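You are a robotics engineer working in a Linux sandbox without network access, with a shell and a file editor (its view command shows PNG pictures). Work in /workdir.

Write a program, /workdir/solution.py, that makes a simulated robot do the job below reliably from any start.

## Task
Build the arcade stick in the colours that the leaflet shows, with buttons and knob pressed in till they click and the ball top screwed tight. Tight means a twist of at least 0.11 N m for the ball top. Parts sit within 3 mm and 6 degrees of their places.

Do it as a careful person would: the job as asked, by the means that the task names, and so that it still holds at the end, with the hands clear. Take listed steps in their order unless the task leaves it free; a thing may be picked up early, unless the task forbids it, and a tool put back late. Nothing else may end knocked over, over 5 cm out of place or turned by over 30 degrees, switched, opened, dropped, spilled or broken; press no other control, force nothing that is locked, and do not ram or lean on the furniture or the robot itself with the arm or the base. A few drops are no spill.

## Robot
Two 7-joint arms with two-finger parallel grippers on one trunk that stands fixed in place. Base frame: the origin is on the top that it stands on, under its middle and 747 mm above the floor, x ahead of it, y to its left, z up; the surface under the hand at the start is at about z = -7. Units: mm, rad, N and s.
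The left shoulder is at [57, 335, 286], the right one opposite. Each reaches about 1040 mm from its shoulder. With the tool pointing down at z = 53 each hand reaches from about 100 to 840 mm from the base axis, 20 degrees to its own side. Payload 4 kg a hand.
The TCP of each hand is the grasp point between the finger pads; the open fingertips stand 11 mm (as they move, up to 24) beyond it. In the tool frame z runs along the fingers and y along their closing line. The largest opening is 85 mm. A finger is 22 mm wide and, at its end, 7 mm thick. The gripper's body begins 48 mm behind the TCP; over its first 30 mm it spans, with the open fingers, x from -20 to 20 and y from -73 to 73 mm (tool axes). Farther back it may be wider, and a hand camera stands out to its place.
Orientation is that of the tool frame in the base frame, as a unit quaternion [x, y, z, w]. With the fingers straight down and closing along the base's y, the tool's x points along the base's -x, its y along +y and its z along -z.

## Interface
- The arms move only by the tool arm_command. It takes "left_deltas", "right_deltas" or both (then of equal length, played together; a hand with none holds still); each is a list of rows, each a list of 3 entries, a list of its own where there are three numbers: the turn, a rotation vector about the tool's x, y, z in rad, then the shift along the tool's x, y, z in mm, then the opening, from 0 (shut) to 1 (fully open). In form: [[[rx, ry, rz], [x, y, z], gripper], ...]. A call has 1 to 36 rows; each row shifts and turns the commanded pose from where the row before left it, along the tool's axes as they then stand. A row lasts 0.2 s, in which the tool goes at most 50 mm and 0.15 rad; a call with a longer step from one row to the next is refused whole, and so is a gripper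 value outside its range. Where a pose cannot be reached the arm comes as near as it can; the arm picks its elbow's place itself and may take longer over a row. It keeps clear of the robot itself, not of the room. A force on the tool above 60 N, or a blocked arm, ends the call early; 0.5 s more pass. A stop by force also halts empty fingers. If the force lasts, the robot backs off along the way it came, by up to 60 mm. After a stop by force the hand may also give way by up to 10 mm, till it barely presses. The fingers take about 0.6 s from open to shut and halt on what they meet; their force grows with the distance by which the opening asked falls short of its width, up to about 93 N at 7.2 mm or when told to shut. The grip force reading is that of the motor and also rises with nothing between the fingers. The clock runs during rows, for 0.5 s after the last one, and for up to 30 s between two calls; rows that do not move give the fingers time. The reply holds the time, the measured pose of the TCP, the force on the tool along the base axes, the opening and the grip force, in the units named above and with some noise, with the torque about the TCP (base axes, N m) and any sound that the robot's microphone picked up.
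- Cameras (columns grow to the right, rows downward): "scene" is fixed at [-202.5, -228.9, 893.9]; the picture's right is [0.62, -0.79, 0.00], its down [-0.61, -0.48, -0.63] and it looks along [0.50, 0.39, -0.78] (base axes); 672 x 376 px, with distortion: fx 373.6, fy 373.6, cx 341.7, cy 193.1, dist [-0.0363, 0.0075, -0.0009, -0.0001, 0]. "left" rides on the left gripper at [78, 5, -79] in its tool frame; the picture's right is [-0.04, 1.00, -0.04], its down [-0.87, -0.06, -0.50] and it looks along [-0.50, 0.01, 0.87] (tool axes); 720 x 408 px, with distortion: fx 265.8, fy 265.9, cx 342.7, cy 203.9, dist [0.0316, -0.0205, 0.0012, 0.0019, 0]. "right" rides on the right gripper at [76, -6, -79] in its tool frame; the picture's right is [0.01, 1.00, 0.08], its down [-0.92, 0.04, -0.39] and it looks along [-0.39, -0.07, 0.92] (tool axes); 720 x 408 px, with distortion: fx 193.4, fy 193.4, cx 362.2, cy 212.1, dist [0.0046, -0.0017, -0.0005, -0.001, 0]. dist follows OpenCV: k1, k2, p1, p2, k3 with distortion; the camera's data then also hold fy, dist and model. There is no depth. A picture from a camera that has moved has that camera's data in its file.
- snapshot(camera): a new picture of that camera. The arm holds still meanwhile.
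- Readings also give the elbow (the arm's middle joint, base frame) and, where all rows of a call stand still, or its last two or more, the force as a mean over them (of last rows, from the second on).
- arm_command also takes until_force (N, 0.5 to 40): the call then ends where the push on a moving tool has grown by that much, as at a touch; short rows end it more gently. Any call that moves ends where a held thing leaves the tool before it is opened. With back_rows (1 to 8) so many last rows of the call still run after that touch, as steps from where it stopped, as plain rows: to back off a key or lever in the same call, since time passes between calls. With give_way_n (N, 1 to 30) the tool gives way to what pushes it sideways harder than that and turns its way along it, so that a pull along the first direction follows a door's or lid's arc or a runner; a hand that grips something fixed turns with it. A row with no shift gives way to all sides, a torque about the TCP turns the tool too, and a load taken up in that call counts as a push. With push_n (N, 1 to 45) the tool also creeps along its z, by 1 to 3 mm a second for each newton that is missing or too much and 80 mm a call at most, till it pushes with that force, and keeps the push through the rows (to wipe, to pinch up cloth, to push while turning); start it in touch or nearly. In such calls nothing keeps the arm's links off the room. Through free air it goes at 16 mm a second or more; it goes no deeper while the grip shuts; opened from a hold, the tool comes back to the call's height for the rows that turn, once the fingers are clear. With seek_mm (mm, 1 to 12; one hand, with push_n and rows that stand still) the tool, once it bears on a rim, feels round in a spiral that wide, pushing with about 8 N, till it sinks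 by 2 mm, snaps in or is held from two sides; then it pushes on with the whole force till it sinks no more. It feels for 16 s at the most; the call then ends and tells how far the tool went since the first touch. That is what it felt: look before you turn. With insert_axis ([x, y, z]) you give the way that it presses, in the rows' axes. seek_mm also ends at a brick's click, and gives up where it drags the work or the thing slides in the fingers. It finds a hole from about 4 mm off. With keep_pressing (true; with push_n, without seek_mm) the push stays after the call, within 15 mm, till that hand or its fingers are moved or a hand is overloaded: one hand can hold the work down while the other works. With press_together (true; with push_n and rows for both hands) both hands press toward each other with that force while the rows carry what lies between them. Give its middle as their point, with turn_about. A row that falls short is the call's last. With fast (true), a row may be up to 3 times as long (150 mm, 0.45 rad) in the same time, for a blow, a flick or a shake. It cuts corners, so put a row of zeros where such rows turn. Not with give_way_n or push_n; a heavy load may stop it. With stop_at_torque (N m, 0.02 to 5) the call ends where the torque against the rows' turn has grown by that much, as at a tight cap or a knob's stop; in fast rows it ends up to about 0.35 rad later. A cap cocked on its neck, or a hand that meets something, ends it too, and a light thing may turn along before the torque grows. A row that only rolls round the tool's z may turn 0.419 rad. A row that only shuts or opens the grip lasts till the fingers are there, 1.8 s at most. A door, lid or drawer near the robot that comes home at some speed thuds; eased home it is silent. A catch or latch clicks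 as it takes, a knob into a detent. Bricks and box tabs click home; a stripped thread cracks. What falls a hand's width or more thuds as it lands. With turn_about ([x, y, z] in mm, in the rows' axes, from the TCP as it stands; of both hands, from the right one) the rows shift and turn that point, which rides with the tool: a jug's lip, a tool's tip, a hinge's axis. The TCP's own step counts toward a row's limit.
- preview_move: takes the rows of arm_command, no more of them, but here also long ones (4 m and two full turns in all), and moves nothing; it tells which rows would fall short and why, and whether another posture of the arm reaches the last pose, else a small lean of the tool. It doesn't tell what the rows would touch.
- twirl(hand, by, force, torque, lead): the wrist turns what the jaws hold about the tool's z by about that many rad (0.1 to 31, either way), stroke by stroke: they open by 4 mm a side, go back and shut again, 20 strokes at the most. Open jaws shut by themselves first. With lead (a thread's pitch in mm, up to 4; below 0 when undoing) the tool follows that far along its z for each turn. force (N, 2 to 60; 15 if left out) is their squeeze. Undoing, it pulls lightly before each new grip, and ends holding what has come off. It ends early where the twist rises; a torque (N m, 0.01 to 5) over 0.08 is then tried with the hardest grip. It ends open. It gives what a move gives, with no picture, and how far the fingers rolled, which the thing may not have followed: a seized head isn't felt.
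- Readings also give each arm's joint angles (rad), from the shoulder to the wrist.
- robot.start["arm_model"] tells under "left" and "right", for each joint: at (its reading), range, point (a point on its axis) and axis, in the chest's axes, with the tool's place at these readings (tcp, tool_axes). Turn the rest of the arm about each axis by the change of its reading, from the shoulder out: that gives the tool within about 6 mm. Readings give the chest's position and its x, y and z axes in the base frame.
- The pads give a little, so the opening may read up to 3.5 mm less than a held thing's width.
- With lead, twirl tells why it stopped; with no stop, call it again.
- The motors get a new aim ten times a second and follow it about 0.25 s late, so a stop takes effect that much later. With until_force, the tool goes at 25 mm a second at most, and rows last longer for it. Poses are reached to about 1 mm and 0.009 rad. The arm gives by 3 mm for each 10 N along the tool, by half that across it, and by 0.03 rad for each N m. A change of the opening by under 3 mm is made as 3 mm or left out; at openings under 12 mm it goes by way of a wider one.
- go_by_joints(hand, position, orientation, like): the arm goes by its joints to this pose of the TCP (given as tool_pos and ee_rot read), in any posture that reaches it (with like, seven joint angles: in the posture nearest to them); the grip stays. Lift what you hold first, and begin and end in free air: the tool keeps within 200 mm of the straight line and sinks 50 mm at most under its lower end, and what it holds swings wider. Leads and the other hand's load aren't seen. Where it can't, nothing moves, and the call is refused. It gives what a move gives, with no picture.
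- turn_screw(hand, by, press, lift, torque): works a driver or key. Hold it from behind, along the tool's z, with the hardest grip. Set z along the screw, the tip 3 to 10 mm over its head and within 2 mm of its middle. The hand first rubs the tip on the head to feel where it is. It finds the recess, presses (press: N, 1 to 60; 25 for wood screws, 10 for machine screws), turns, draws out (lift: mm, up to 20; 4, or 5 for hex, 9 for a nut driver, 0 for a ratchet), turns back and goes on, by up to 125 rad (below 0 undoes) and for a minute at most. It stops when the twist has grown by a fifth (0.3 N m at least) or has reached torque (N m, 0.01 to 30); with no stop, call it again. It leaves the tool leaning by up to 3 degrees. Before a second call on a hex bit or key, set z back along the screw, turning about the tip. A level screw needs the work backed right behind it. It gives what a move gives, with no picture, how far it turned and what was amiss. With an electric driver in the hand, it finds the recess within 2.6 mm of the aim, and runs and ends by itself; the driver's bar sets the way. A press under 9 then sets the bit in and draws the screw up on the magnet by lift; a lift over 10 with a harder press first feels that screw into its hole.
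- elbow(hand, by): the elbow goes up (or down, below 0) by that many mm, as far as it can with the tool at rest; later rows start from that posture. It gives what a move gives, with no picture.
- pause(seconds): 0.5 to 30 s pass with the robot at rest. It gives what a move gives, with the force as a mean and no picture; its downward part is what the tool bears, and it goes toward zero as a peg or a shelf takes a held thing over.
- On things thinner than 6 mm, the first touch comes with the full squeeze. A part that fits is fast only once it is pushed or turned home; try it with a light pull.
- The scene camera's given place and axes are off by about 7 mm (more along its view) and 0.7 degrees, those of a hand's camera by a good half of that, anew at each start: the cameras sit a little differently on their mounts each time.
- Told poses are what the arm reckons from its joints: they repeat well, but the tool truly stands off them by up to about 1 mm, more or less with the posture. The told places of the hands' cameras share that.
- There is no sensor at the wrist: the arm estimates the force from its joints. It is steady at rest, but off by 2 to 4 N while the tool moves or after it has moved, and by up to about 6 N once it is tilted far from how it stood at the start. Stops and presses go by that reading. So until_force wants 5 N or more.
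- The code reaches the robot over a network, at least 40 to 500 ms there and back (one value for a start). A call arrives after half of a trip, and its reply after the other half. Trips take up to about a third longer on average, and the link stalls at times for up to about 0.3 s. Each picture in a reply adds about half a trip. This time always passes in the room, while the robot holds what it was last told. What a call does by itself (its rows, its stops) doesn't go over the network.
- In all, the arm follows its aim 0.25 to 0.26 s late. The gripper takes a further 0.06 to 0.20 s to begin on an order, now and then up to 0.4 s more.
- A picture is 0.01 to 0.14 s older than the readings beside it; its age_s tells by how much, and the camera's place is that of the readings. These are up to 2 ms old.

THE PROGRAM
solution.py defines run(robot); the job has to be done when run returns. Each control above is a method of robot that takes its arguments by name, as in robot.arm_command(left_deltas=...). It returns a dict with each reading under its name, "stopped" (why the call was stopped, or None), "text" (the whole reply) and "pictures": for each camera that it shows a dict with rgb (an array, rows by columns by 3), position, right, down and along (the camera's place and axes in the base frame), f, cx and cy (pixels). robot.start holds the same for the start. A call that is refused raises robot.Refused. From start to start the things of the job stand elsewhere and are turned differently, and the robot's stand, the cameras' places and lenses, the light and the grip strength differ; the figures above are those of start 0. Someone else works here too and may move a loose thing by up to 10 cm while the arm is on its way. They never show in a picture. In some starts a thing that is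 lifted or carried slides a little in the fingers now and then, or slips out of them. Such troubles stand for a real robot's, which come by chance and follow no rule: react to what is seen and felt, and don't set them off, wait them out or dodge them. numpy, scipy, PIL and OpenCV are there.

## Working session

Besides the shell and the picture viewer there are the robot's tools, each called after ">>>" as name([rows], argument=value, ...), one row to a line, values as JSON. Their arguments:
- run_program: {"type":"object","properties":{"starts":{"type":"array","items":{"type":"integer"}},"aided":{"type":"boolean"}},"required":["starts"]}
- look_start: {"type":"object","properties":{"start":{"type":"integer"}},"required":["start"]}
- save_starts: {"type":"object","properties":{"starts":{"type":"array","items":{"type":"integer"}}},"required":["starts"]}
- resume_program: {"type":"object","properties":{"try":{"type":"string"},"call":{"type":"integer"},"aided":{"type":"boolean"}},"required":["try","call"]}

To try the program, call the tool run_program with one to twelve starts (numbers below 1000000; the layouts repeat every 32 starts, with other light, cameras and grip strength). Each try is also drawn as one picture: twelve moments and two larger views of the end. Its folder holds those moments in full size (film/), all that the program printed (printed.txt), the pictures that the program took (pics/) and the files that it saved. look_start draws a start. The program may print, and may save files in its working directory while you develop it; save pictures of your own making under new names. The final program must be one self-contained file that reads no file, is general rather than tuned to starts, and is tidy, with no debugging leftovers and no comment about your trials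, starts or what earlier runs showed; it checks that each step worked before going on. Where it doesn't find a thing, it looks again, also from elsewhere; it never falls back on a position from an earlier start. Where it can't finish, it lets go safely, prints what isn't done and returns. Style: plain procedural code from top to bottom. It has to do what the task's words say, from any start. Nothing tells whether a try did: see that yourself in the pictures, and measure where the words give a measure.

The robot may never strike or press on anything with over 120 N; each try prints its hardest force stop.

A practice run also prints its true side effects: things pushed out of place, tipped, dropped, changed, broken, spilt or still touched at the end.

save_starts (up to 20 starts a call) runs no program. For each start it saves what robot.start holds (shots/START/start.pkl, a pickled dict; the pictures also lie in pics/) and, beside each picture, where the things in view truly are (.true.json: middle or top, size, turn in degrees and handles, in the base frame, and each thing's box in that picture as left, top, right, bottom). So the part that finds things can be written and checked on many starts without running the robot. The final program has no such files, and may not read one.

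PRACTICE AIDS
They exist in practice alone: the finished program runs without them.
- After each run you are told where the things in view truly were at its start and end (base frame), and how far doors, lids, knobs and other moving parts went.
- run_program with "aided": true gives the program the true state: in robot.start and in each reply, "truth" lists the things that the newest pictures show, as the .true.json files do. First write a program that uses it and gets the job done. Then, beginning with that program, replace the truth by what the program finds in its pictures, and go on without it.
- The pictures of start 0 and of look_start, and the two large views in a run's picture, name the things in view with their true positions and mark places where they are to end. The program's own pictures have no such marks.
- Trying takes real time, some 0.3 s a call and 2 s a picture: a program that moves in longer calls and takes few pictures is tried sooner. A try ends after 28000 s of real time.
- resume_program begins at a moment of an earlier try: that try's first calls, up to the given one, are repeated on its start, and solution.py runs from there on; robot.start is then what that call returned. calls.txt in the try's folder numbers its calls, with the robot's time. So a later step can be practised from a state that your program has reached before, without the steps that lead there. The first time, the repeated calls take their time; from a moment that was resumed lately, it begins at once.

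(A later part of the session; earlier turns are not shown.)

```bash
cd /workdir && python3 dev/sum.py 020 | cut -c1-200 | head -150; wc -l src/*.py
```

```text
== start40 cal [0.24, 1.12, 0.14, 0.23] real 2869 cpu 357 MB 490 tight []
   1 black small [fingers not close on part] 172:S(0.90 t0 z1) 
   4 black small 319:S(0.61 t83 z0) D 374:S(0.77 t83 z0) D 432:S(0.92 t0 z1) 
   knob grey knob 556:S(0.62 t90 z0) D 607:S(0.56 t0 z0) 
   8 green large 876:S(0.48 t0 z0) 
   sleeve black sleeve 1227:S(0.72 t90 z47) D 1282:S(0.92 t0 z0) 
   washer black washer 1371:S(0.72 t0 z46) 
   ball pink ball 1441:S(0.68 t91 z0) D 1490:S(0.68 t100 z1) D 1544:S(0.80 t19 z-1) D 1594:S(0.75 t3 z0) 1612:miss 1622:miss 1632:miss [not go into its seat] D 1675:S(0.75 t93 z0) D ...
== start42 cal [0.21, 0.24, 0.18, 0.18] real 2900 cpu 549 MB 479 tight []
   4 black small 293:S(0.64 t32 z38) D 344:S(0.87 t0 z0) 
   5 orange small [fingers met something beside p] 484:S(0.55 t0 z0) 
   knob grey knob 582:S(0.63 t90 z0) D 634:S(0.67 t0 z0) 
   6 yellow large [is not where it was] 717:S(0.59 t0 z0) 
   7 blue large [fingers not close on part] 803:S(0.81 t0 z0) 
   8 green large 882:S(0.76 t84 z0) D 930:S(0.84 t0 z0) 
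   9 red large D 1009:S(0.85 t180 z-1) D 1061:S(0.74 t84 z0) D 1109:S(0.82 t0 z0) 
   12 blue large [right  (right hand): held thin] 1272:S(0.83 t84 z0) D 1329:S(0.91 t0 z0) 
   13 yellow large [fingers not close on part] 1423:S(0.55 t0 z0) 
   sleeve black sleeve 1519:S(0.79 t0 z48) 
   washer black washer 1606:S(0.70 t0 z47) [fingers not close on part] 1659:S(0.70 t0 z47) [fingers not close on part] 1712:S(0.70 t0 z47) [fingers not close on part] 1985:S(0.36 t10 z46) [fingers met
== start43 cal [0.18, 0.17, 0.18, 0.19] real 1992 cpu 263 MB 426 tight ['T']
   4 black small 274:S(0.65 t83 z0) D 333:S(0.93 t0 z0) 
   knob grey knob 444:S(0.56 t0 z51) 
   8 green large 566:S(0.74 t135 z0) D 622:S(0.68 t84 z0) D 671:S(0.79 t0 z0) 
   sleeve black sleeve [not come up] 924:S(0.80 t90 z0) D 982:S(0.96 t0 z-1) 1035:S(0.79 t0 z47) 
   washer black washer 1295:S(0.45 t10 z12) 1357:S(0.54 t0 z55) 
   ball pink ball 1446:S(0.66 t90 z0) D 1501:S(0.71 t80 z0) D 1551:S(0.73 t0 z0) 
== start45 cal [0.21, 0.22, 0.2, 0.2] real 2900 cpu 466 MB 426 tight []
   4 black small 266:S(0.71 t135 z38) D 321:S(0.92 t83 z0) D 371:S(0.94 t0 z0) 
   knob grey knob 510:S(0.57 t90 z49) D 569:S(0.82 t0 z0) 
   8 green large 709:S(0.79 t0 z30) 
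   11 green large [not come up] 979:S(0.78 t84 z0) D [left  (left hand): held thing ] 1065:S(0.91 t0 z0) 
   sleeve black sleeve 1234:S(0.86 t0 z47) 
   washer black washer 1320:S(0.95 t0 z0) [fingers not close on part] 1373:S(0.95 t0 z0) [fingers not close on part] 1426:S(0.95 t0 z0) 1433:FORCE [fingers not close on part] 1705:S(0.31 t50 z33) [no 
== start46 cal [0.14, 0.13, 0.23, 0.29] real 2741 cpu 487 MB 503 tight []
   1 black small [fingers not close on part] 167:S(0.57 t0 z0) 
   4 black small 306:S(0.71 t83 z0) D 355:S(0.68 t0 z0) 
   knob grey knob 638:S(0.44 t0 z52) 
   8 green large 841:S(0.64 t84 z0) [fingers met something beside p] 887:S(0.64 t84 z0) [fingers met something beside p] 934:S(0.65 t84 z1) [fingers met something beside p] 
   11 green large [no arm can get there] D [left  (left hand): held thing ] 1240:S(0.75 t180 z-1) D 1291:S(0.67 t84 z0) D 1348:S(0.82 t0 z0) 
   sleeve black sleeve 1496:S(0.85 t0 z49) 
   washer black washer 1562:S(0.89 t0 z0) 1570:FORCE [not come up] 1618:S(0.89 t0 z0) [fingers not close on part] 1672:S(0.91 t0 z-1) [fingers not close on part] 1726:S(0.88 t0 z0) [fingers not close 
== start48 cal [0.14, 0.15, 0.44, 1.05] real 2901 cpu 479 MB 460 tight []
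   2 black small [not come up] 199:S(0.82 t0 z0) 
   4 black small 313:S(0.74 t135 z0) D 361:S(0.79 t83 z0) D 411:S(0.90 t0 z0) 
   knob grey knob 526:S(0.54 t90 z0) D 575:S(0.61 t0 z0) 
   8 green large 714:S(0.70 t32 z36) D 764:S(0.83 t0 z0) 
   sleeve black sleeve 1002:S(0.71 t90 z0) D 1053:S(0.95 t0 z-1) 
   washer black washer 1353:S(0.37 t10 z48) [fingers not close on part] 1407:S(0.50 t10 z48) [fingers not close on part] 1459:S(0.60 t10 z48) [left  (left hand): held thing ] 1727:S(0.48 t10 z51) [not
   79 src/10_kit.py
  174 src/20_geometry.py
  109 src/30_case.py
   84 src/40_leaflet.py
  125 src/50_parts.py
  207 src/60_arms.py
  117 src/70_moves.py
  133 src/80_survey.py
   78 src/82_finding.py
  195 src/83_strays.py
  282 src/84_planning.py
  119 src/99_run.py
 1702 total
```

```bash
cd /workdir && cat src/84_planning.py
```

```text
# ---------------------------------------------------------------- picking up and setting down

def on_its_head(part):
    return part["axis"][Z] < -0.35


def stem_width(part):
    return 2 * (part["profile"][1, 0] if part["shape"] in HOLE_SHAPES else part["radius"])


def grip_spot(part):
    height = part["scale"] * GRIP_HEIGHT[part["shape"]]
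    spot = part["foot"] + part["axis"] * (part["height"] - height if on_its_head(part) else height)
    return np.r_[spot[:2], max(spot[Z], part["floor"] + 2)]


def blocks_around_seat(job, step, but=None):
    """The obstacles other than the step's own post, shaft or part."""
    seat = on_case(job["case"], step["spot"])
    return [each for each in fixed_blocks(job, but) if length((each["middle"] - seat)[:2]) > 10]


def ways_to_pick(job, hand, part, grips):
    """The ways of gripping a part across its axis or, if it lies, from end to end; best with the camera seeing it."""
    across = np.arctan2(part["axis"][Y], part["axis"][X]) + np.array([0, np.pi])
    holds_on = [(grip_spot(part), 2 * part["radius"], across)]
    if abs(part["axis"][Z]) > 0.97 or part["shape"] == "ball":
        holds_on.append((grip_spot(part), 2 * part["radius"], HEADINGS + job["case"][3]))
    elif abs(part["axis"][Z]) < 0.3:
        askew = np.add.outer(across, np.radians([-18, 0, 18])).ravel()
        holds_on += [(part["foot"] + 11 * part["axis"], 2 * part["radius"], askew),
                     (middle_of(part), part["height"], askew + np.pi / 2)]
    ways, blocks = [], fixed_blocks(job, but=part)
    for (spot, width, headings), grip in [(hold, grip) for hold in holds_on for grip in grips]:
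        for way in ways_to(job, hand, spot, lambda pitch: grip_point(pitch, *grip), width + 12, blocks, PICK_RISE,
                           headings=headings):
            ways.append(dict(way, part=part, spot=spot, width=width, shallow=grip[1], cost=way["cost"] + any(grip)))
    eyes = np.reshape([way["spot"] + way["offset"] + way["axes"] @ job["eyes"][hand] for way in ways], (-1, 3))
    return [dict(way, sighted=sighted, cost=way["cost"] + 2 * (not sighted))
            for way, sighted in zip(ways, in_full_view(job, part, eyes + UP * PICK_RISE))]


def ways_to_place(job, hand, part, step, **choices):
    """The ways of putting the part into the step's seat; the camera should be over the panel rather than beside it."""
    case, led = job["case"], ENTRY[part["shape"]][1] - 2
    spot = on_case(case, step["spot"], led + GRIP_HEIGHT[part["shape"]])
    blocks = blocks_around_seat(job, step, part)
    ways = ways_to(job, hand, spot, grip_point, 2 * part["radius"] + 8, blocks, HOVER - led, **choices)
    inward = (on_case(case, HOLES.mean(axis=0)) - spot) * [1, 1, 0]
    return [dict(way, cost=way["cost"] + (length(inward) - inward @ about(Z, way["heading"])[:, X]) / 120)
            for way in ways]


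def ways_to_transfer(job, step, parts, grips):
    """The ways of taking one of the upright parts such that the same grip can put it in."""
    ways = []
    for hand in HANDS:
        placings = sorted(ways_to_place(job, hand, parts[0], step), key=lambda way: -way["cost"])
        place_costs = {way["pitch"]: way["cost"] for way in placings}
        ways += [dict(way, cost=way["cost"] + place_costs[way["pitch"]]) for part in parts if upright(part)
                 for way in ways_to_pick(job, hand, part, grips) if way["pitch"] in place_costs]
    return ways


def tilt_cost(axis_in_hand, pitches):
    """The cost of the least tilt with which a held part can be set down at one of these pitches."""
    return 10 * np.arccos(np.clip((tool_axes(0.0, pitches) @ axis_in_hand)[..., Z].max(), -1, 1))


def in_hand(job, hand):
    """The held part where it now is."""
    tcp, axes = tool_pose(job["readings"], hand)
    held = job["held"][hand]
    return dict(held, foot=tcp + axes @ held["foot"], axis=axes @ held["axis"])


def holds(job, hand):
    return job["readings"][hand + "_width"] > job["opening"][hand] + 0.8


def pick(job, way):
    """From the top of the way, takes a close look at its part, grips it and lifts it."""
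    hand, part = way["hand"], way["part"]
    forget(job, part)
    job["last seen"] = dict(part, axis=np.zeros(3))
    seen = fit_part(look(job, hand), part, 7 if upright(part) else 2) if way["sighted"] else part
    if seen["match"] < min(0.45, 0.7 * part["match"]):
        raise Setback("the part is not where it was")
    target = way["spot"] + way["offset"] + seen["foot"] - part["foot"]
    if not move(job, hand, target + UP * 30, opening=way["width"] + 12):
        shift(job, hand, target - UP * way["shallow"] - tool_pose(job["readings"], hand)[0], until_force=8)
    if tool_pose(job["readings"], hand)[0][Z] > target[Z] + 2.5:
        raise Setback("the fingers met something beside the part")
    stem = min(stem_width(part), way["width"])
    set_fingers(job, hand, (stem if on_its_head(part) else way["width"]) - SQUEEZE[part["shape"]])
    width = job["readings"][hand + "_width"] + 0.5
    if not holds(job, hand) or width > way["width"] + (2.2 if upright(part) else 5):
        raise Setback("the fingers did not close on the part")
    if upright(part) and abs(width - stem) + 1.5 < abs(width - way["width"]):
        seen = turned(seen, -UP)
    tcp, axes = tool_pose(job["readings"], hand)
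    middle = (middle_of(seen) - tcp) @ axes * [1, 0, 1]
    job["held"][hand] = turned(dict(moved(seen, middle - middle_of(seen)), floor=-np.inf), seen["axis"] @ axes)
    if shift(job, hand, UP * PICK_RISE, step=25) or not holds(job, hand):
        raise Setback("the part did not come up")


def let_go(job, hand, rise):
    job["last seen"], job["held"][hand] = in_hand(job, hand), None
    set_fingers(job, hand, job["readings"][hand + "_width"] + 7.5)
    shift(job, hand, UP * rise, step=20)


def bare_spots(job, hand):
    """The most open spots of the work area."""
    spots = grid(np.arange(0, 800, 20), np.arange(-800, 800, 20), [job["table"]]).reshape(-1, 3)
    spots = spots[off_area(job, spots) < -10]
    blocks = [dict(each, berth=130) for each in fixed_blocks(job) if each["middle"][Z] > job["table"] - 400]
    room = leeway(spots[:, None] + UP * 10, 0, blocks).min(axis=1)
    clutter = np.full(len(spots), 30.0)
    around = np.multiply.outer(np.arange(4, 46, 3), circle(24) @ np.eye(2, 3)).reshape(-1, 3)
    for view in job["views"]:
        slopes = np.sqrt(sample(view["slopes"], project(view, spots[:, None] + around)) @ [1, 0, 1])
        clutter = np.where(view_quality(job, view, spots + UP * 5) > 0.6,
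                           np.minimum(clutter, np.percentile(slopes, 96, axis=1)), clutter)
    merit = room - clutter / 25 - abs(length((spots - SHOULDERS[hand])[:, :2]) - 450) / 700
    chosen = []
    for spot in spots[np.argsort(-merit)]:
        if len(chosen) < 6 and all(length(spot - earlier) > 70 for earlier in chosen):
            chosen.append(spot)
    return chosen


def set_down(job, hand):
    """Puts the held part on a bare spot of the table, as nearly upright as the hand can."""
    held, ways, blocks = job["held"][hand], [], fixed_blocks(job)

    def base(pitches):
        downward = -tool_axes(0.0, pitches)[:, Z]
        depth = ((part_rings(held, 32).reshape(-1, 3) - middle_of(held)) @ downward.T).max(axis=0)
        return middle_of(held) + downward * depth[:, None]

    for rank, spot in enumerate(bare_spots(job, hand)):
        ways += [dict(way, spot=spot, cost=way["cost"] + 0.4 * rank) for way in
                 ways_to(job, hand, spot + UP * 3, base, 2 * held["radius"] + 8, blocks, PICK_RISE)]
    way = go(job, ways, lambda way: tilt_cost(held["axis"], way["pitch"]))
    if not move(job, hand, way["spot"] + way["offset"] + UP * 8, until_force=8):
        shift(job, hand, -UP * 9, step=1.5, until_force=5)
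    let_go(job, hand, PICK_RISE)


# ---------------------------------------------------------------- fitting the parts

def come_over_seat(job, step, find_ways):
    """Takes a hand to the top of a way to the seat, following the case if it is moved. Returns the way and a view."""
    for _ in range(4):
        way, seat = go(job, find_ways()), on_case(job["case"], step["spot"])
        view = look(job, way["hand"])
        if not follow_case(job, view):
            check_case(job, way["hand"])
            go(job, [way])
        if length(on_case(job["case"], step["spot"]) - seat) < 8:
            return way, view
    raise Setback("the hand could not be brought over the seat")


def insert(job, hand, step):
    """Lowers the held part into its seat, feeling for it if it meets the rim. Returns whether it went in."""
    meet, led, free = (on_case(job["case"], step["spot"], height) for height in ENTRY[step["shape"]])

    def foot():
        return in_hand(job, hand)["foot"]

    if shift(job, hand, meet + UP * 5 - foot(), until_force=8):
        return False
    shift(job, hand, free - foot(), step=1.2, until_force=7)
    if foot()[Z] > led[Z] and holds(job, hand):
        feel_down(job, hand)
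    return foot()[Z] < led[Z] and holds(job, hand)


def put_in(job, hand, step, pitch):
    """Carries the held part over its seat, sees how it sits in the fingers, and leaves it in the seat.

    A knob or ball that will not go on is taken to have its bore elsewhere, so that it is set down on another side.
    """
    for _ in range(3):
        _, view = come_over_seat(job, step, lambda: ways_to_place(job, hand, in_hand(job, hand), step, pitches=[pitch]))
        part = in_hand(job, hand)
        seen = fit_part(view, part, 4)
        if seen["match"] > 0.5:
            job["held"][hand] = moved(job["held"][hand], 0.7 * (seen["foot"] - part["foot"]) @ view["tool"][1])
        if insert(job, hand, step):
            return let_go(job, hand, 55)
        if not holds(job, hand) or shift(job, hand, UP * HOVER):
            break
    if step["shape"] in ("knob", "ball"):
        job["held"][hand] = turned(job["held"][hand], -job["held"][hand]["axis"])
    raise Setback("the part did not go into its seat")


def press_home(job, step):
    """Presses on the part with the shut fingertips, harder and harder, until it clicks."""
    def top():
        return on_case(job["case"], step["spot"], HOME[step["shape"]] + PROFILES[step["shape"]][-1][1])

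    way, _ = come_over_seat(job, step, lambda: [way for hand in HANDS for way in ways_to(
        job, hand, top() + UP * 3, touch_point, 0, blocks_around_seat(job, step), rise=45)])
    hand, target = way["hand"], top() + way["offset"]
    move(job, hand, target + UP * 16, opening=0, step=8)
    move(job, hand, target - UP * 20, step=2, until_force=30)
    while "snap" not in job["heard"] and job["readings"][hand + "_force"][Z] < 50:
        if tool_pose(job["readings"], hand)[0][Z] < target[Z] - 7 or job["aim"][hand][0][Z] < target[Z] - 25:
            break
        if shift(job, hand, -UP * 1.5):
            break
    move(job, hand, target + UP * 20)
    move(job, hand, target + UP * 60, opening=FULL_OPENING)
    if "snap" not in job["heard"]:
        raise Setback("the part did not click")


def slide_down(job, step):
    """Runs two fingers down beside the sleeve, so that the washer cannot stay caught on it."""
    def end():
        return on_case(job["case"], SHAFT, 10)

    way, _ = come_over_seat(job, step, lambda: [way for hand in HANDS for way in ways_to(
        job, hand, end(), touch_point, 20, blocks_around_seat(job, step), rise=50, pitches=[-0.1, 0.0, 0.1])])
    hand, target = way["hand"], end() + way["offset"]
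    move(job, hand, target + UP * 42, opening=20)
    if move(job, hand, target, step=1.2, until_force=7):
        feel_down(job, hand)
    move(job, hand, target + UP * 62)


def check_seated(job, step):
    """Looks at the seat from two sides to see that the part is in it."""
    views = [view for turn in (-0.9, 0.9) for view in look_near(job, middle_of(seated(job, step)), 200, turn, -0.35)]
    views = [view for view in views if follow_case(job, view)]
    if not views or judged(views, fit_place(views, seated(job, step), 2.5, 2))["match"] < 0.5:
        raise Setback("the part is not in its seat")


def twists_tight(job, hand):
    """Turns the ball on a little with the hardest grip. Returns whether it bore a twist well over tight."""
    def twist_after(angle):
        roll(job, hand, angle)
        return job["readings"][hand + "_wrist_torque"][Z]

    roll(job, hand, -(joints_of(job, hand) * JOINT_SIGNS[hand])[6])
    idle = np.mean([twist_after(0.025) for _ in range(3)])
    set_fingers(job, hand, 0)
    twists = [0.0]
    while len(twists) < 12 and min(twists[-2:]) < PROOF_TWIST:
        twists.append(twist_after(0.025) - idle)
    set_fingers(job, hand, 52)
    return min(twists[-2:]) >= PROOF_TWIST


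def screw_tight(job, step):
    """Runs the ball top down its thread and tightens it."""
    def middle():
        return on_case(job["case"], SHAFT, LOOSE["ball"] + GRIP_HEIGHT["ball"])

    way, _ = come_over_seat(job, step, lambda: [way for hand in HANDS for way in ways_to(
        job, hand, middle(), grip_point, 50, blocks_around_seat(job, step), rise=45, pitches=[0.0])])
    hand, tight = way["hand"], False
    if move(job, hand, middle() + way["offset"], opening=50, until_force=8):
        raise Setback("the fingers did not get around the ball")
    for _ in range(7):
        reply = job["robot"].twirl(hand=hand, by=20, force=20, torque=0.08, lead=1.0)
        stopped = take_reply(job, hand, reply)
        job["aim"][hand], job["opening"][hand] = tool_pose(reply, hand), min(reply[hand + "_width"], FULL_OPENING)
        tight = stopped and twists_tight(job, hand)
        if tight:
            break
    shift(job, hand, UP * 70)
    if not tight:
        raise Setback("the ball did not come tight")
```

```bash
cd /workdir && cat src/99_run.py src/10_kit.py; cat dev/exp_drop.py; cat dev/build.sh
```

```text
# ---------------------------------------------------------------- the job

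def start_job(robot):
    """All that the program keeps track of."""
    start = robot.start
    views = [make_view(start["pictures"][hand or "scene"], start, hand) for hand in (*HANDS, None)]
    return {"robot": robot, "readings": start, "heard": "", "working": None,
            "aim": {hand: tool_pose(start, hand) for hand in HANDS}, "trail": {hand: [] for hand in HANDS},
            "opening": dict.fromkeys(HANDS, FULL_OPENING), "held": dict.fromkeys(HANDS),
            "eyes": {view["hand"]: (view["eye"] - view["tool"][0]) @ view["tool"][1] for view in views[:2]},
            "trims": dict.fromkeys(HANDS, np.zeros(6)), "views": views,
            "table": -5.0, "leaflet": None, "case": None, "area": np.zeros((1, 3)), "parts": [],
            "last seen": None, "given up": [], "steps": [], "built": []}


def prepare(job):
    """Finds the leaflet, the case and the parts, and reads the steps."""
    find_leaflet(job)
    job["views"] += survey(job)
    job["case"] = find_case(job, job["views"])
    for hand in (job["working"], other(job["working"])):
        calibrate_camera(job, hand)
    job["steps"] = read_steps(job)
    job["views"] = [trimmed(view, job["trims"][view["hand"]]) for view in job["views"] if view["hand"]]
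    take_stock(job, job["views"])
    ends = on_leaflet(job["leaflet"], np.array([[LEAFLET_SPAN[0] - 150, 0], [LEAFLET_SPAN[1] + 150, 0]]))
    corners = [*ends, *SHOULDERS.values(), *(part["foot"] for part in stock(job) if part["match"] > 0.6)]
    job["area"] = ConvexHull(np.array(corners)[:, :2]).equations


def back_off(job):
    """After a setback, takes the working hand up, and puts down on the table what it still holds."""
    hand = job["working"]
    if job["held"][hand] and not holds(job, hand):
        job["last seen"], job["held"][hand] = dict(in_hand(job, hand), axis=np.zeros(3)), None
    if not job["held"][hand]:
        set_fingers(job, hand, min(job["readings"][hand + "_width"] + 12, FULL_OPENING))
    shift(job, hand, UP * max(job["table"] + 170 - job["aim"][hand][0][Z], 0), step=20)
    if job["held"][hand]:
        set_down(job, hand)
    set_fingers(job, hand, FULL_OPENING)


def bring(job, step, parts):
    """Puts one of the parts into the seat, or else where it can be gripped for that. Returns whether it is in."""
    grips = ((0.0, 0.0), *TIGHT_GRIPS)
    direct = (try_ways(job, ways_to_transfer(job, step, parts, grips[:1]))
              or try_ways(job, ways_to_transfer(job, step, parts, grips[1:])))
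    way = direct or go(job, [way for hand in HANDS for part in parts for way in ways_to_pick(job, hand, part, grips)],
                       lambda way: tilt_cost(way["part"]["axis"] @ way["axes"], PITCHES))
    pick(job, way)
    if direct and upright(in_hand(job, way["hand"])):
        put_in(job, way["hand"], step, way["pitch"])
        return True
    return False


def finish(job, step):
    """Makes the part fast that has been put into its seat."""
    if step["shape"] == "washer":
        slide_down(job, step)
    if step["shape"] in ("small", "large", "knob"):
        press_home(job, step)
    else:
        check_seated(job, step)
    if step["shape"] == "ball":
        screw_tight(job, step)
    job["built"].append(step["place"])


def do_step(job, step):
    """Fits the step's part, whatever befalls it on the way. What stays where it is for three tries is given up."""
    def in_stock():
        return [part for part in stock(job) if kind(part) == kind(step)]

    job["last seen"], job["heard"], parts, strays, misses = None, "", in_stock(), [], 0
    for attempt in range(14):
        try:
            if attempt:
                back_off(job)
                if step["shape"] == "washer":
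                    slide_down(job, step)
            if len(strays) > 2 and all(length(stray["foot"] - strays[-1]["foot"]) < 30 for stray in strays[-3:]):
                job["given up"].append(strays.pop())
            if attempt or not parts:
                stray = search(job, step)
                strays += [stray] if stray else []
                parts = [stray] if stray else in_stock()
                misses += not parts
            if misses > 1:
                break
            if parts and (is_seated(job, step, parts[0]) or bring(job, step, parts)):
                return finish(job, step)
        except Setback as setback:
            print(f"{name_of(step)}: {setback}")
    raise Setback(f"the {name_of(step)} could not be fitted")


def name_of(step):
    name = f"{step['colour']} {step['shape']}"
    return f"{name} button for hole {step['place'] + 1}" if step["shape"] in HOLE_SHAPES else name


def run(robot):
    job = start_job(robot)
    try:
        prepare(job)
        for step in job["steps"]:
            do_step(job, step)
    except (Setback, robot.Refused) as setback:
        print("Stopped:", setback)
    try:
        if job["working"]:
            back_off(job)
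            park(job, job["working"])
    except (Setback, robot.Refused) as setback:
        print("Stopped:", setback)
    undone = [name_of(step) for step in job["steps"] if step["place"] not in job["built"]]
    print("Not done: " + (", ".join(undone) or "everything") if undone or not job["steps"] else "The stick is built.")
"""Builds the arcade stick as its leaflet shows it.

Lengths are in mm, angles in rad, and places in the base frame unless a name says otherwise.
The kit's measures are nominal: its true scale is measured on the case.
"""
import cv2
import numpy as np
from scipy.optimize import least_squares, linear_sum_assignment, minimize
from scipy.spatial import ConvexHull
from scipy.spatial.transform import Rotation

HANDS = ("left", "right")
X, Y, Z = 0, 1, 2
UP = np.array([0.0, 0.0, 1.0])

# The robot.
SHOULDERS = {"left": np.array([60, 330, 285.9]), "right": np.array([60, -330, 285.9])}
JOINT_SIGNS = {"left": np.array([-1, 1, 1, 1, 1, 1, 1]), "right": np.array([1, 1, -1, 1, -1, 1, -1])}
JOINT_LOW = np.array([-3.05, -2.19, -3.05, 0.2, -3.05, -2.04, -2.7])
JOINT_HIGH = np.array([3.05, 2.19, 3.05, 2.53, 3.05, 2.04, 2.7])
UPPER_ARM, FOREARM, WRIST_TO_TCP = 420.8, 314.4, 309.5
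FULL_OPENING, FINGER_HALF_WIDTH = 85.0, 11.0
SIGHT_LINE = np.array([-0.24, 0.0, 0.97])
SWIVELS = (0.0, -0.5, 0.5, -1.0, 1.0)
PITCHES = np.radians(np.arange(-24, 57, 8))
HEADINGS = np.radians(np.arange(0, 360, 15))

# The case in its own frame: from the middle of the panel, x to the player's right, y away from the player.
CASE_HALF = np.array([145.5, 98.0])
CASE_HEIGHT = 50.0
PANEL_THICKNESS = 2.4
HOLES = np.array([[-62.5 + 35 * i, 67] for i in range(6)]
                 + [[-4.5 + 37 * i, y - drop] for drop in (0, 39) for i, y in enumerate((1, 15, 15, 9))])
HOLE_SHAPES = ["small"] * 6 + ["large"] * 8
HOLE_RADII = np.array([12.0] * 6 + [14.9] * 8)
POST = np.array([-114.7, 67.0])
SHAFT = np.array([-92.5, -19.0])
BARE_SPOT = np.array([-45.0, -62.0])
POST_HEIGHT, SHAFT_HEIGHT, COLLAR_RADIUS = 13.0, 41.0, 11.0

# Every loose part is round. Its profile lists (radius, height) from the foot up.
PROFILES = {
    "large": [(14.3, 0), (14.5, 20), (16.5, 20), (16.5, 21.5), (15.5, 23), (12.5, 23), (12.5, 26.5), (6, 28)],
    "small": [(11, 0), (11.6, 17), (13.5, 17), (13.5, 18.3), (12.5, 19.5), (9.2, 19.5), (9.2, 23), (5, 24)],
    "knob": [(11, 0), (11, 17), (10, 18)],
    "sleeve": [(6.7, 0), (6.7, 29)],
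    "washer": [(19, 0), (19, 2)],
    "ball": [(17.5 * np.sin(a), 16 - 17.5 * np.cos(a)) for a in np.linspace(0.417, 3.1, 16)],
}
LYING_TILT = {"large": 84, "small": 83, "knob": 90, "sleeve": 90, "washer": 0, "ball": 0}
HUES = {"red": 3, "orange": 24, "yellow": 49, "green": 131, "blue": 217, "pink": 335}
COLOURS = {"large": ["red", "yellow", "green", "blue"], "small": ["orange", "black"], "knob": ["grey"],
           "sleeve": ["black"], "washer": ["black"], "ball": ["pink"]}
# Where each is gripped above its foot, and by how much less than its width the fingers are told to open.
GRIP_HEIGHT = {"large": 20.7, "small": 18.6, "knob": 11.0, "sleeve": 20.0, "washer": 1.5, "ball": 15.0}
SQUEEZE = {"large": 7.0, "small": 7.0, "knob": 5.0, "sleeve": 3.0, "washer": 6.5, "ball": 6.0}
# The height of its foot over the panel: where it meets its seat, where it is surely led, and where it is let go.
ENTRY = {"large": (0, -4, -12), "small": (0, -4, -10.5), "knob": (13, 10, 4), "sleeve": (41, 26, 2),
         "washer": (41, 24, 5), "ball": (41, 38.3, 34)}
# The height of its foot over the panel when it rests in its seat, and when it is home.
LOOSE = {"large": -19.0, "small": -16.0, "knob": 3.0, "sleeve": 0.0, "washer": 0.0, "ball": 35.5}
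HOME = {"large": -20.0, "small": -17.0, "knob": 2.0, "sleeve": 0.0, "washer": 0.0, "ball": 31.0}
# Grips for tight places: how far beside the usual point of the pads, and how much nearer to their ends.
TIGHT_GRIPS = ((-7.0, 0.0), (7.0, 0.0), (0.0, 3.5))
PICK_RISE, HOVER = 100.0, 52.0
PROOF_TWIST = 0.35
RACK_HEIGHT, WASHER_PERCH = 8.0, 20.0

# The leaflet, from its lower edge under the drawing "from above": to the reader's right and up the board.
LEAFLET_LEAN = np.radians(29.5)
LEAFLET_SPAN = (-332.0, 118.0)
DRAWING_MIDDLE = np.array([0.0, 51.5])
DRAWING_SCALE = 0.365


class Setback(Exception):
    """A step did not go as meant."""


_put_in = put_in; _DROPPED = set(); LIMIT = 2900
DROP_AT = globals().get('DROP_AT', (4, 'knob', 8, 'sleeve', 'washer', 'ball'))
def put_in(job, hand, step, pitch):
    if step['place'] in DROP_AT and step['place'] not in _DROPPED:
        _DROPPED.add(step['place']); rng = np.random.default_rng(int(abs(job['case'][0]) * 1000) + len(_DROPPED))
        ways = ways_to_place(job, hand, in_hand(job, hand), step, pitches=[pitch])
        if ways:
            goal = min(ways, key=lambda w: w['cost'])['joints']
            for _ in range(30):
                f = min(rng.uniform(0.05, 1.35), 1); q = joints_of(job, hand) * (1 - f) + goal * f
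                if f == 1 or step['shape'] not in ('small', 'knob') or length((on_case(job['case'], HOLES[6:]) - arm_frames(hand, q)[2])[:, :2]).min() > 90: break
            travel(job, hand, q)
            d = unit((arm_frames(hand, goal)[2] - job['aim'][hand][0]) * [1, 1, 0]) * 24 if f < .9 else np.r_[rng.normal(0, 3, 2), 0]
            o = job['opening'][hand]; shift(job, hand, d, opening=job['readings'][hand + '_width'] + 4, step=12.1); set_fingers(job, hand, o)
            raise Setback('FORCED DROP')
    return _put_in(job, hand, step, pitch)
_print = print
def print(*a, **k):
    if 'FORCED' not in str(a) or k: _print(*a, **k)
#!/bin/bash
# build.sh [final]
cd /workdir
cat src/[0-9]*.py > solution.py
if [ "$1" != final ]; then echo "TRACED = '$(cat dev/traced.txt | tr '\n' ' ')'" >> solution.py; cat dev/tail.py >> solution.py; [ -n "$1" ] && cat $1 >> solution.py; fi
python3 -m pyflakes solution.py 2>/dev/null | head; python3 -c "import ast;ast.parse(open('solution.py').read())"; wc -l solution.py
```

```bash
cd /workdir && cat src/60_arms.py src/70_moves.py
```

```text
# ---------------------------------------------------------------- where the arms can go

def arm_frames(hand, joints):
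    """The elbow, the wrist, the TCP and the tool's axes for an array of joint angles."""
    q = np.moveaxis(joints * JOINT_SIGNS[hand], -1, 0)
    upper = about(Z, q[0]) @ about(Y, q[1])
    fore = upper @ about(Z, q[2]) @ about(Y, q[3])
    axes = fore @ about(Z, q[4]) @ about(Y, q[5]) @ about(Z, q[6] + np.pi)
    elbow = SHOULDERS[hand] + UPPER_ARM * upper[..., Z]
    wrist = elbow + FOREARM * fore[..., Z]
    return elbow, wrist, wrist + WRIST_TO_TCP * axes[..., Z], axes


def solve_joints(hand, tcp, axes, swivel):
    """Joint angles for an array of tool poses, with the third joint at swivel; out of range where out of reach."""
    x, y, z = np.moveaxis(tcp - WRIST_TO_TCP * axes[..., Z] - SHOULDERS[hand], -1, 0)
    bend = np.arccos(np.clip((x * x + y * y + z * z - UPPER_ARM ** 2 - FOREARM ** 2) / (2 * UPPER_ARM * FOREARM), -1, 1))
    out, aside = FOREARM * np.sin(bend) * np.cos(swivel), FOREARM * np.sin(bend) * np.sin(swivel)
    spare = np.sqrt(np.maximum(x * x + y * y - aside ** 2, 0))
    swing = wrap(np.arctan2(y, x) - np.arctan2(aside, spare))
    lean = np.arctan2(spare, z) - np.arctan2(out, UPPER_ARM + FOREARM * np.cos(bend))
    rest = (about(Z, swing) @ about(Y, lean) @ about(Z, swivel) @ about(Y, bend)).swapaxes(-1, -2) @ axes
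    twist, nod = np.arctan2(rest[..., Y, Z], rest[..., X, Z]), np.arccos(np.clip(rest[..., Z, Z], -1, 1))
    flipped = abs(twist) > 2
    twist, nod = np.where(flipped, wrap(twist + np.pi), twist), np.where(flipped, -nod, nod)
    rest = (about(Z, twist) @ about(Y, nod)).swapaxes(-1, -2) @ rest
    roll = np.arctan2(-rest[..., Y, X], -rest[..., X, X])
    return np.stack([swing, lean, swivel + 0 * x, bend * (spare > 0), twist, nod, roll], axis=-1) * JOINT_SIGNS[hand]


def strain(joints):
    """A cost that grows as joints near their ends, and is infinite at them."""
    room = np.minimum(joints - JOINT_LOW, JOINT_HIGH - joints)
    return np.where(room.min(axis=-1) > 0.06, 8 * (np.maximum(0.4 - room, 0) ** 2).sum(axis=-1), np.inf)


def arm_points(hand, joints, opening, held=None):
    """Points along the arm and all over the hand and the part it holds, and how thick the robot is around each."""
    elbow, wrist, tcp, axes = arm_frames(hand, joints)
    limbs = np.concatenate([np.linspace((SHOULDERS[hand] + elbow) / 2, elbow, 3, endpoint=False, axis=-2),
                            np.linspace(elbow, wrist, 5, endpoint=False, axis=-2),
                            np.linspace(wrist, tcp - 150 * axes[..., Z], 4, axis=-2)], axis=-2)
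    cameras = [((62, 105), (-22, 22), (-110, -68)), ((45, 75), (-45, 45), (-185, -142))]
    local = [grid(*(np.linspace(*span, int(np.ptp(span) / 30) + 2) for span in box)).reshape(-1, 3)
             for box in gripper_boxes(opening) + cameras]
    local = np.vstack(local + ([] if held is None else list(part_rings(held, 6))))
    points = np.concatenate([limbs, tcp[..., None, :] + local @ axes.swapaxes(-1, -2)], axis=-2)
    return points, np.r_[np.full(limbs.shape[-2], 48.0), np.zeros(len(local))]


def block(middle, half, radius=0.0, axes=np.eye(3), berth=12.0):
    """An obstacle: a box grown sideways by radius, from which the robot would rather stay berth away."""
    return {"middle": np.array(middle, float), "half": np.array(half, float), "radius": radius, "axes": axes,
            "berth": berth}


def column(foot, radius, height, berth=12.0):
    return block(foot + UP * height / 2, UP * height / 2, radius, berth=berth)


def leeway(points, thickness, obstacles):
    """How much of each obstacle's berth a set of points leaves: 1 if all of it, below 0 if they touch."""
    shares = []
    for obstacle in obstacles:
        x, y, z = np.moveaxis(abs((points - obstacle["middle"]) @ obstacle["axes"]) - obstacle["half"], -1, 0)
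        aside = np.where((x > 0) & (y > 0), np.hypot(x, y), np.maximum(x, y)) - obstacle["radius"]
        shares.append((np.maximum(aside, z) - thickness).min(axis=-1) / obstacle["berth"])
    return np.minimum(np.stack(shares, axis=-1), 1)


def trunk_blocks():
    """The arms' pedestals and the fixed camera's mast."""
    blocks = [column(np.zeros(3), 48, 80, 20), block([-18, 0, 98], [92, 25, 18], berth=20),
              block([-100, 0, 500], [0, 0, 420], 18, about(Y, -0.245), 40)]
    for shoulder in SHOULDERS.values():
        blocks += [column(shoulder * [1, 1, 0], 47, 330, 25), block(shoulder * [1, 1, 0], [55, 55, 6])]
    return blocks


def room_blocks(job, spot=np.zeros(3)):
    """The table, the leaflet, and all that may stand in line with the leaflet or behind it, but not at spot."""
    leaflet, table = job["leaflet"], block(UP * (job["table"] - 500), [3000, 3000, 500], berth=4)
    if leaflet is None:
        return [table]
    level = about(Z, leaflet[3])
    board = level @ about(Y, LEAFLET_LEAN)
    middle = on_leaflet(leaflet, np.array([[np.mean(LEAFLET_SPAN), 165]]))[0]
    behind = max(120, (spot - middle) @ board[:, X] + 60)
    return [table,
            block(middle + board[:, X] * 60, [60, np.ptp(LEAFLET_SPAN) / 2 + 20, 190], axes=board, berth=30),
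            block(middle + board[:, X] * (500 + behind), [500, 3000, 500], axes=board, berth=160),
            block(leaflet[:3] + level[:, X] * 700, [500, 3000, 3000], axes=level, berth=90)]


def case_blocks(case, built):
    """The case and all that stands on its panel."""
    scale = case[4]
    standing = [(HOLES[place], HOLE_RADII[place] + 1.5, 8) for place in range(len(HOLES)) if place in built]
    standing += [(POST, 11, 20) if "knob" in built else (POST, 6, POST_HEIGHT),
                 (SHAFT, 18, 70) if "ball" in built else (SHAFT, 9, SHAFT_HEIGHT)]
    body = block(on_case(case, [0, 0], -25), (np.r_[CASE_HALF + 3, 25]) * scale, axes=about(Z, case[3]), berth=6)
    return [body] + [column(on_case(case, spot), radius * scale, height * scale) for spot, radius, height in standing]


def fixed_blocks(job, but=None):
    """All that stands still, but for one loose part."""
    blocks = trunk_blocks() + (room_blocks(job) if but is None else room_blocks(job, but["foot"]))
    if job["case"] is not None:
        blocks += case_blocks(job["case"], job["built"])
    things = distinct(job["parts"]) + ([job["last seen"]] if job["last seen"] else [])
    things = [part for part in things if but is None or not overlap(part, but)]
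    return blocks + [block(middle_of(part), UP * part["height"] / 2, part["radius"]) for part in things]


def off_area(job, spots):
    """How far spots lie outside the work area, beyond which other people's things may stand."""
    return (spots[..., :2] @ job["area"][:, :2].T + job["area"][:, 2]).max(axis=-1)


def arm_blocks(hand, joints):
    """An arm as obstacles; the last is its hand."""
    points, thickness = arm_points(hand, joints, 0)
    tcp, axes = arm_frames(hand, joints)[2:]
    return ([block(point, UP * 60, 70, berth=50) for point in points[thickness > 0]]
            + [block(tcp + axes @ [30, 0, -80], [75, 75, 105], axes=axes, berth=50)])


def other(hand):
    return HANDS[hand == "left"]


def nearer_hand(spot):
    return HANDS[int(spot[Y] < 0)]


def bearing(hand, spot):
    """The heading in which a spot lies from the arm's shoulder."""
    return np.arctan2(spot[Y] - SHOULDERS[hand][Y], spot[X] - SHOULDERS[hand][X])


def joints_of(job, hand):
    return np.array(job["readings"][hand + "_joint angles"])


def ways_to(job, hand, spot, tool_point, opening, obstacles, rise=0.0, pitches=PITCHES, headings=HEADINGS):
    """The ways of bringing a point of the tool to spot, straight down from rise above it.

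    tool_point gives that point for a pitch. Each way has a cost, the joint angles at its top, and the
    offset of the TCP from the spot.
    """
    pitch, heading = grid(pitches, headings).reshape(-1, 2).T
    axes = tool_axes(heading, pitch)
    tcp = spot - (axes @ tool_point(pitch)[..., None])[..., 0]
    low, top = (np.array([solve_joints(hand, tcp + UP * lift, axes, swivel) for swivel in SWIVELS]) for lift in (0, rise))
    costs = strain(low) + strain(top) + 20 * (np.maximum(abs(top - low) - 0.4, 0) ** 2).sum(axis=-1)
    costs += low ** 2 @ [0, 0, 0.4, 0, 0.1, 0, 0.02] + 0.05 * abs(top - joints_of(job, hand)).max(axis=-1)
    costs += np.maximum(off_area(job, np.array([tcp, tcp - WRIST_TO_TCP * axes[..., Z]])).max(axis=0) - 80, 0) / 50
    usable = np.flatnonzero(np.isfinite(costs.min(axis=0)))
    costs, low, top = (values[costs.argmin(axis=0)[usable], usable] for values in (costs, low, top))
    idle_arm = column(SHOULDERS[other(hand)] - UP * 60, 80, 500, 25)
    room = np.minimum(*(leeway(*arm_points(hand, joints, opening), obstacles + [idle_arm]) for joints in (low, top)))
    costs += 2 * ((1 - room) ** 2).sum(axis=-1) + 0.5 * (hand != job["working"])
    return [{"hand": hand, "cost": costs[i], "joints": top[i], "pitch": pitch[way], "heading": heading[way],
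             "axes": axes[way], "offset": tcp[way] - spot} for i, way in enumerate(usable) if room[i].min() > 0]


def slant(way):
    """The cost of not coming straight down; it is higher with the camera underneath."""
    return max(3 * way["pitch"], -7 * way["pitch"])


def route(job, hand, goal):
    """Postures through which the arm gets to the goal's joint angles as clear of everything as it can, if any."""
    start = joints_of(job, hand)
    obstacles = fixed_blocks(job) + arm_blocks(other(hand), joints_of(job, other(hand)))

    def room(joints):
        return leeway(*arm_points(hand, joints, job["opening"][hand], job["held"][hand]), obstacles)

    def raised(joints, lift):
        tcp, axes = arm_frames(hand, joints)[2:]
        return solve_joints(hand, tcp + UP * lift, axes, (joints * JOINT_SIGNS[hand])[2])

    def drawn_in(joints, lean, bend):
        return np.r_[joints[0], np.array([lean, 0, bend, 0, min(np.pi - lean - bend, 1.9)]) * JOINT_SIGNS[hand][1:6], 0]

    middle = (start + goal) / 2
    detours = [[]] + [[raised(middle, lift)] for lift in (50, 120)]
    detours += [[raised(start, lift), raised(goal, lift)] for lift in (60, 150)]
    for lean, bend in ((0.35, 1.5), (0.1, 1.7), (0.5, 0.9), (-0.45, 1.9)):
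        detours += [[drawn_in(joints, lean, bend) for joints in stops] for stops in ([middle], [start], [goal], [start, goal])]
    detours += [job["trail"][hand][-1:-count:-1] for count in (2, 3, 4)]
    wanted = 0.8 * room(np.array([start, goal])).min(axis=0)
    best_lack, best = np.inf, []
    for detour in detours:
        stops = [start] + detour + [goal]
        if all(np.isfinite(strain(joints)) for joints in detour):
            path = np.vstack([np.linspace(a, b, int(abs(b - a).max() / 0.05) + 2) for a, b in zip(stops, stops[1:])])
            left = room(path).min(axis=0)
            lack = (wanted - left).max() if (left > 2 * np.minimum(wanted, 0)).all() else np.inf
            if lack < best_lack:
                best_lack, best = lack, stops
            if lack <= 0:
                break
    return [joints for a, b in zip(best, best[1:]) for joints in np.linspace(a, b, int(abs(b - a)[0] / 1.3) + 2)[1:]]


# ---------------------------------------------------------------- moving and looking

def take_reply(job, hand, reply):
    """Notes the readings; after a stop, later rows start from where the tool and its fingers got."""
    job["readings"] = reply
    job["heard"] += str(reply.get("heard") or "")
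    if reply["stopped"]:
        job["aim"][hand] = tool_pose(reply, hand)
        if "left the tool" in reply["stopped"]:
            job["opening"][hand] = min(reply[hand + "_width"], FULL_OPENING)
    return reply["stopped"]


def move(job, hand, target, opening=None, step=40.0, **options):
    """Moves the TCP straight to target. Returns why the arm stopped early, or None."""
    position, axes = job["aim"][hand]
    job["aim"][hand] = (target, axes)
    if opening is not None:
        job["opening"][hand] = opening
    count = min(int(length(target - position) / step) + 1, 36)
    row = [[0, 0, 0], ((target - position) @ axes / count).tolist(), job["opening"][hand] / FULL_OPENING]
    return take_reply(job, hand, job["robot"].arm_command(**{hand + "_deltas": [row] * count}, **options))


def shift(job, hand, by, **options):
    return move(job, hand, job["aim"][hand][0] + by, **options)


def set_fingers(job, hand, opening):
    shift(job, hand, np.zeros(3), opening=opening)


def feel_down(job, hand):
    """Pushes down lightly and feels round until what bears on a rim slips past it."""
    shift(job, hand, np.zeros(3), push_n=7, seek_mm=3, insert_axis=(-UP @ job["aim"][hand][1]).tolist())


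def roll(job, hand, angle):
    """Turns the tool about its own z."""
    position, axes = job["aim"][hand]
    job["aim"][hand] = (position, axes @ about(Z, angle))
    count = int(abs(angle) / 0.25) + 1
    row = [[0, 0, float(angle) / count], [0, 0, 0], job["opening"][hand] / FULL_OPENING]
    take_reply(job, hand, job["robot"].arm_command(**{hand + "_deltas": [row] * count}))


def travel(job, hand, goal):
    """Takes the arm through free air to the goal's joint angles. Returns whether there was a way."""
    stops = route(job, hand, goal)
    for joints in stops:
        tcp, axes = arm_frames(hand, joints)[2:]
        job["trail"][hand].append(joints_of(job, hand))
        try:
            reply = job["robot"].go_by_joints(hand=hand, position=tcp.tolist(), like=joints.tolist(),
                                              orientation=Rotation.from_matrix(axes).as_quat().tolist())
        except job["robot"].Refused:
            return False
        job["aim"][hand] = (tcp, axes)
        if take_reply(job, hand, reply):
            raise Setback(f"the {hand} arm stopped on its way: {reply['stopped']}")
    return len(stops) > 0


def park(job, hand):
    """Draws the arm in and up, turned away from the work."""
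    outward = np.sign(SHOULDERS[hand][Y])
    swings = outward * np.radians([90, 110, 70, 130, 150, 50, 165])
    joints = np.array([[swing, 0.05, 0, 1.65, 0, np.pi - 1.7, 0] for swing in swings]) * JOINT_SIGNS[hand]
    room = leeway(*arm_points(hand, joints, FULL_OPENING), room_blocks(job)).min(axis=-1)
    if not any(travel(job, hand, goal) for goal in joints[np.argsort(-room, kind="stable")]):
        raise Setback(f"the {hand} arm cannot get out of the way")


def try_ways(job, ways, surcharge=slant):
    """Takes an arm to the top of the cheapest way that it can get to, the other one parked. Returns it, or None."""
    ways = sorted(ways, key=lambda way: way["cost"] + surcharge(way))
    while ways:
        hand, goal = ways[0]["hand"], ways[0]["joints"]
        if job["working"] != hand:
            park(job, other(hand))
            job["working"] = hand
        if travel(job, hand, goal):
            return ways[0]
        ways = [way for way in ways if way["hand"] != hand or abs(way["joints"] - goal)[:4].max() > 0.2]
    return None


def go(job, ways, surcharge=slant):
    way = try_ways(job, ways, surcharge)
    if way is None:
        raise Setback("no arm can get there")
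    return way


def look(job, hand):
    """A new view from the hand's camera."""
    picture = job["robot"].snapshot(camera=hand)["pictures"][hand]
    return trimmed(make_view(picture, job["readings"], hand), job["trims"][hand])


def look_at(job, hand, target, distance, heading, pitch=0.15):
    """A view of the target from about this distance and side, in a list that is empty if the arm cannot get there."""
    focus = job["eyes"][hand] + distance * SIGHT_LINE
    ways = ways_to(job, hand, target, lambda _: focus, FULL_OPENING, fixed_blocks(job))
    way = try_ways(job, ways, lambda way: 3 * (way["pitch"] - pitch) ** 2 + 0.3 * wrap(way["heading"] - heading) ** 2)
    return [look(job, hand)] if way else []


def look_near(job, target, distance, turn, pitch):
    """Like look_at, with the working arm if it can; turn counts from where the target lies for the arm."""
    for hand in (job["working"], other(job["working"])):
        views = look_at(job, hand, target, distance, bearing(hand, target) + turn, pitch)
        if views:
            return views
    return []
```

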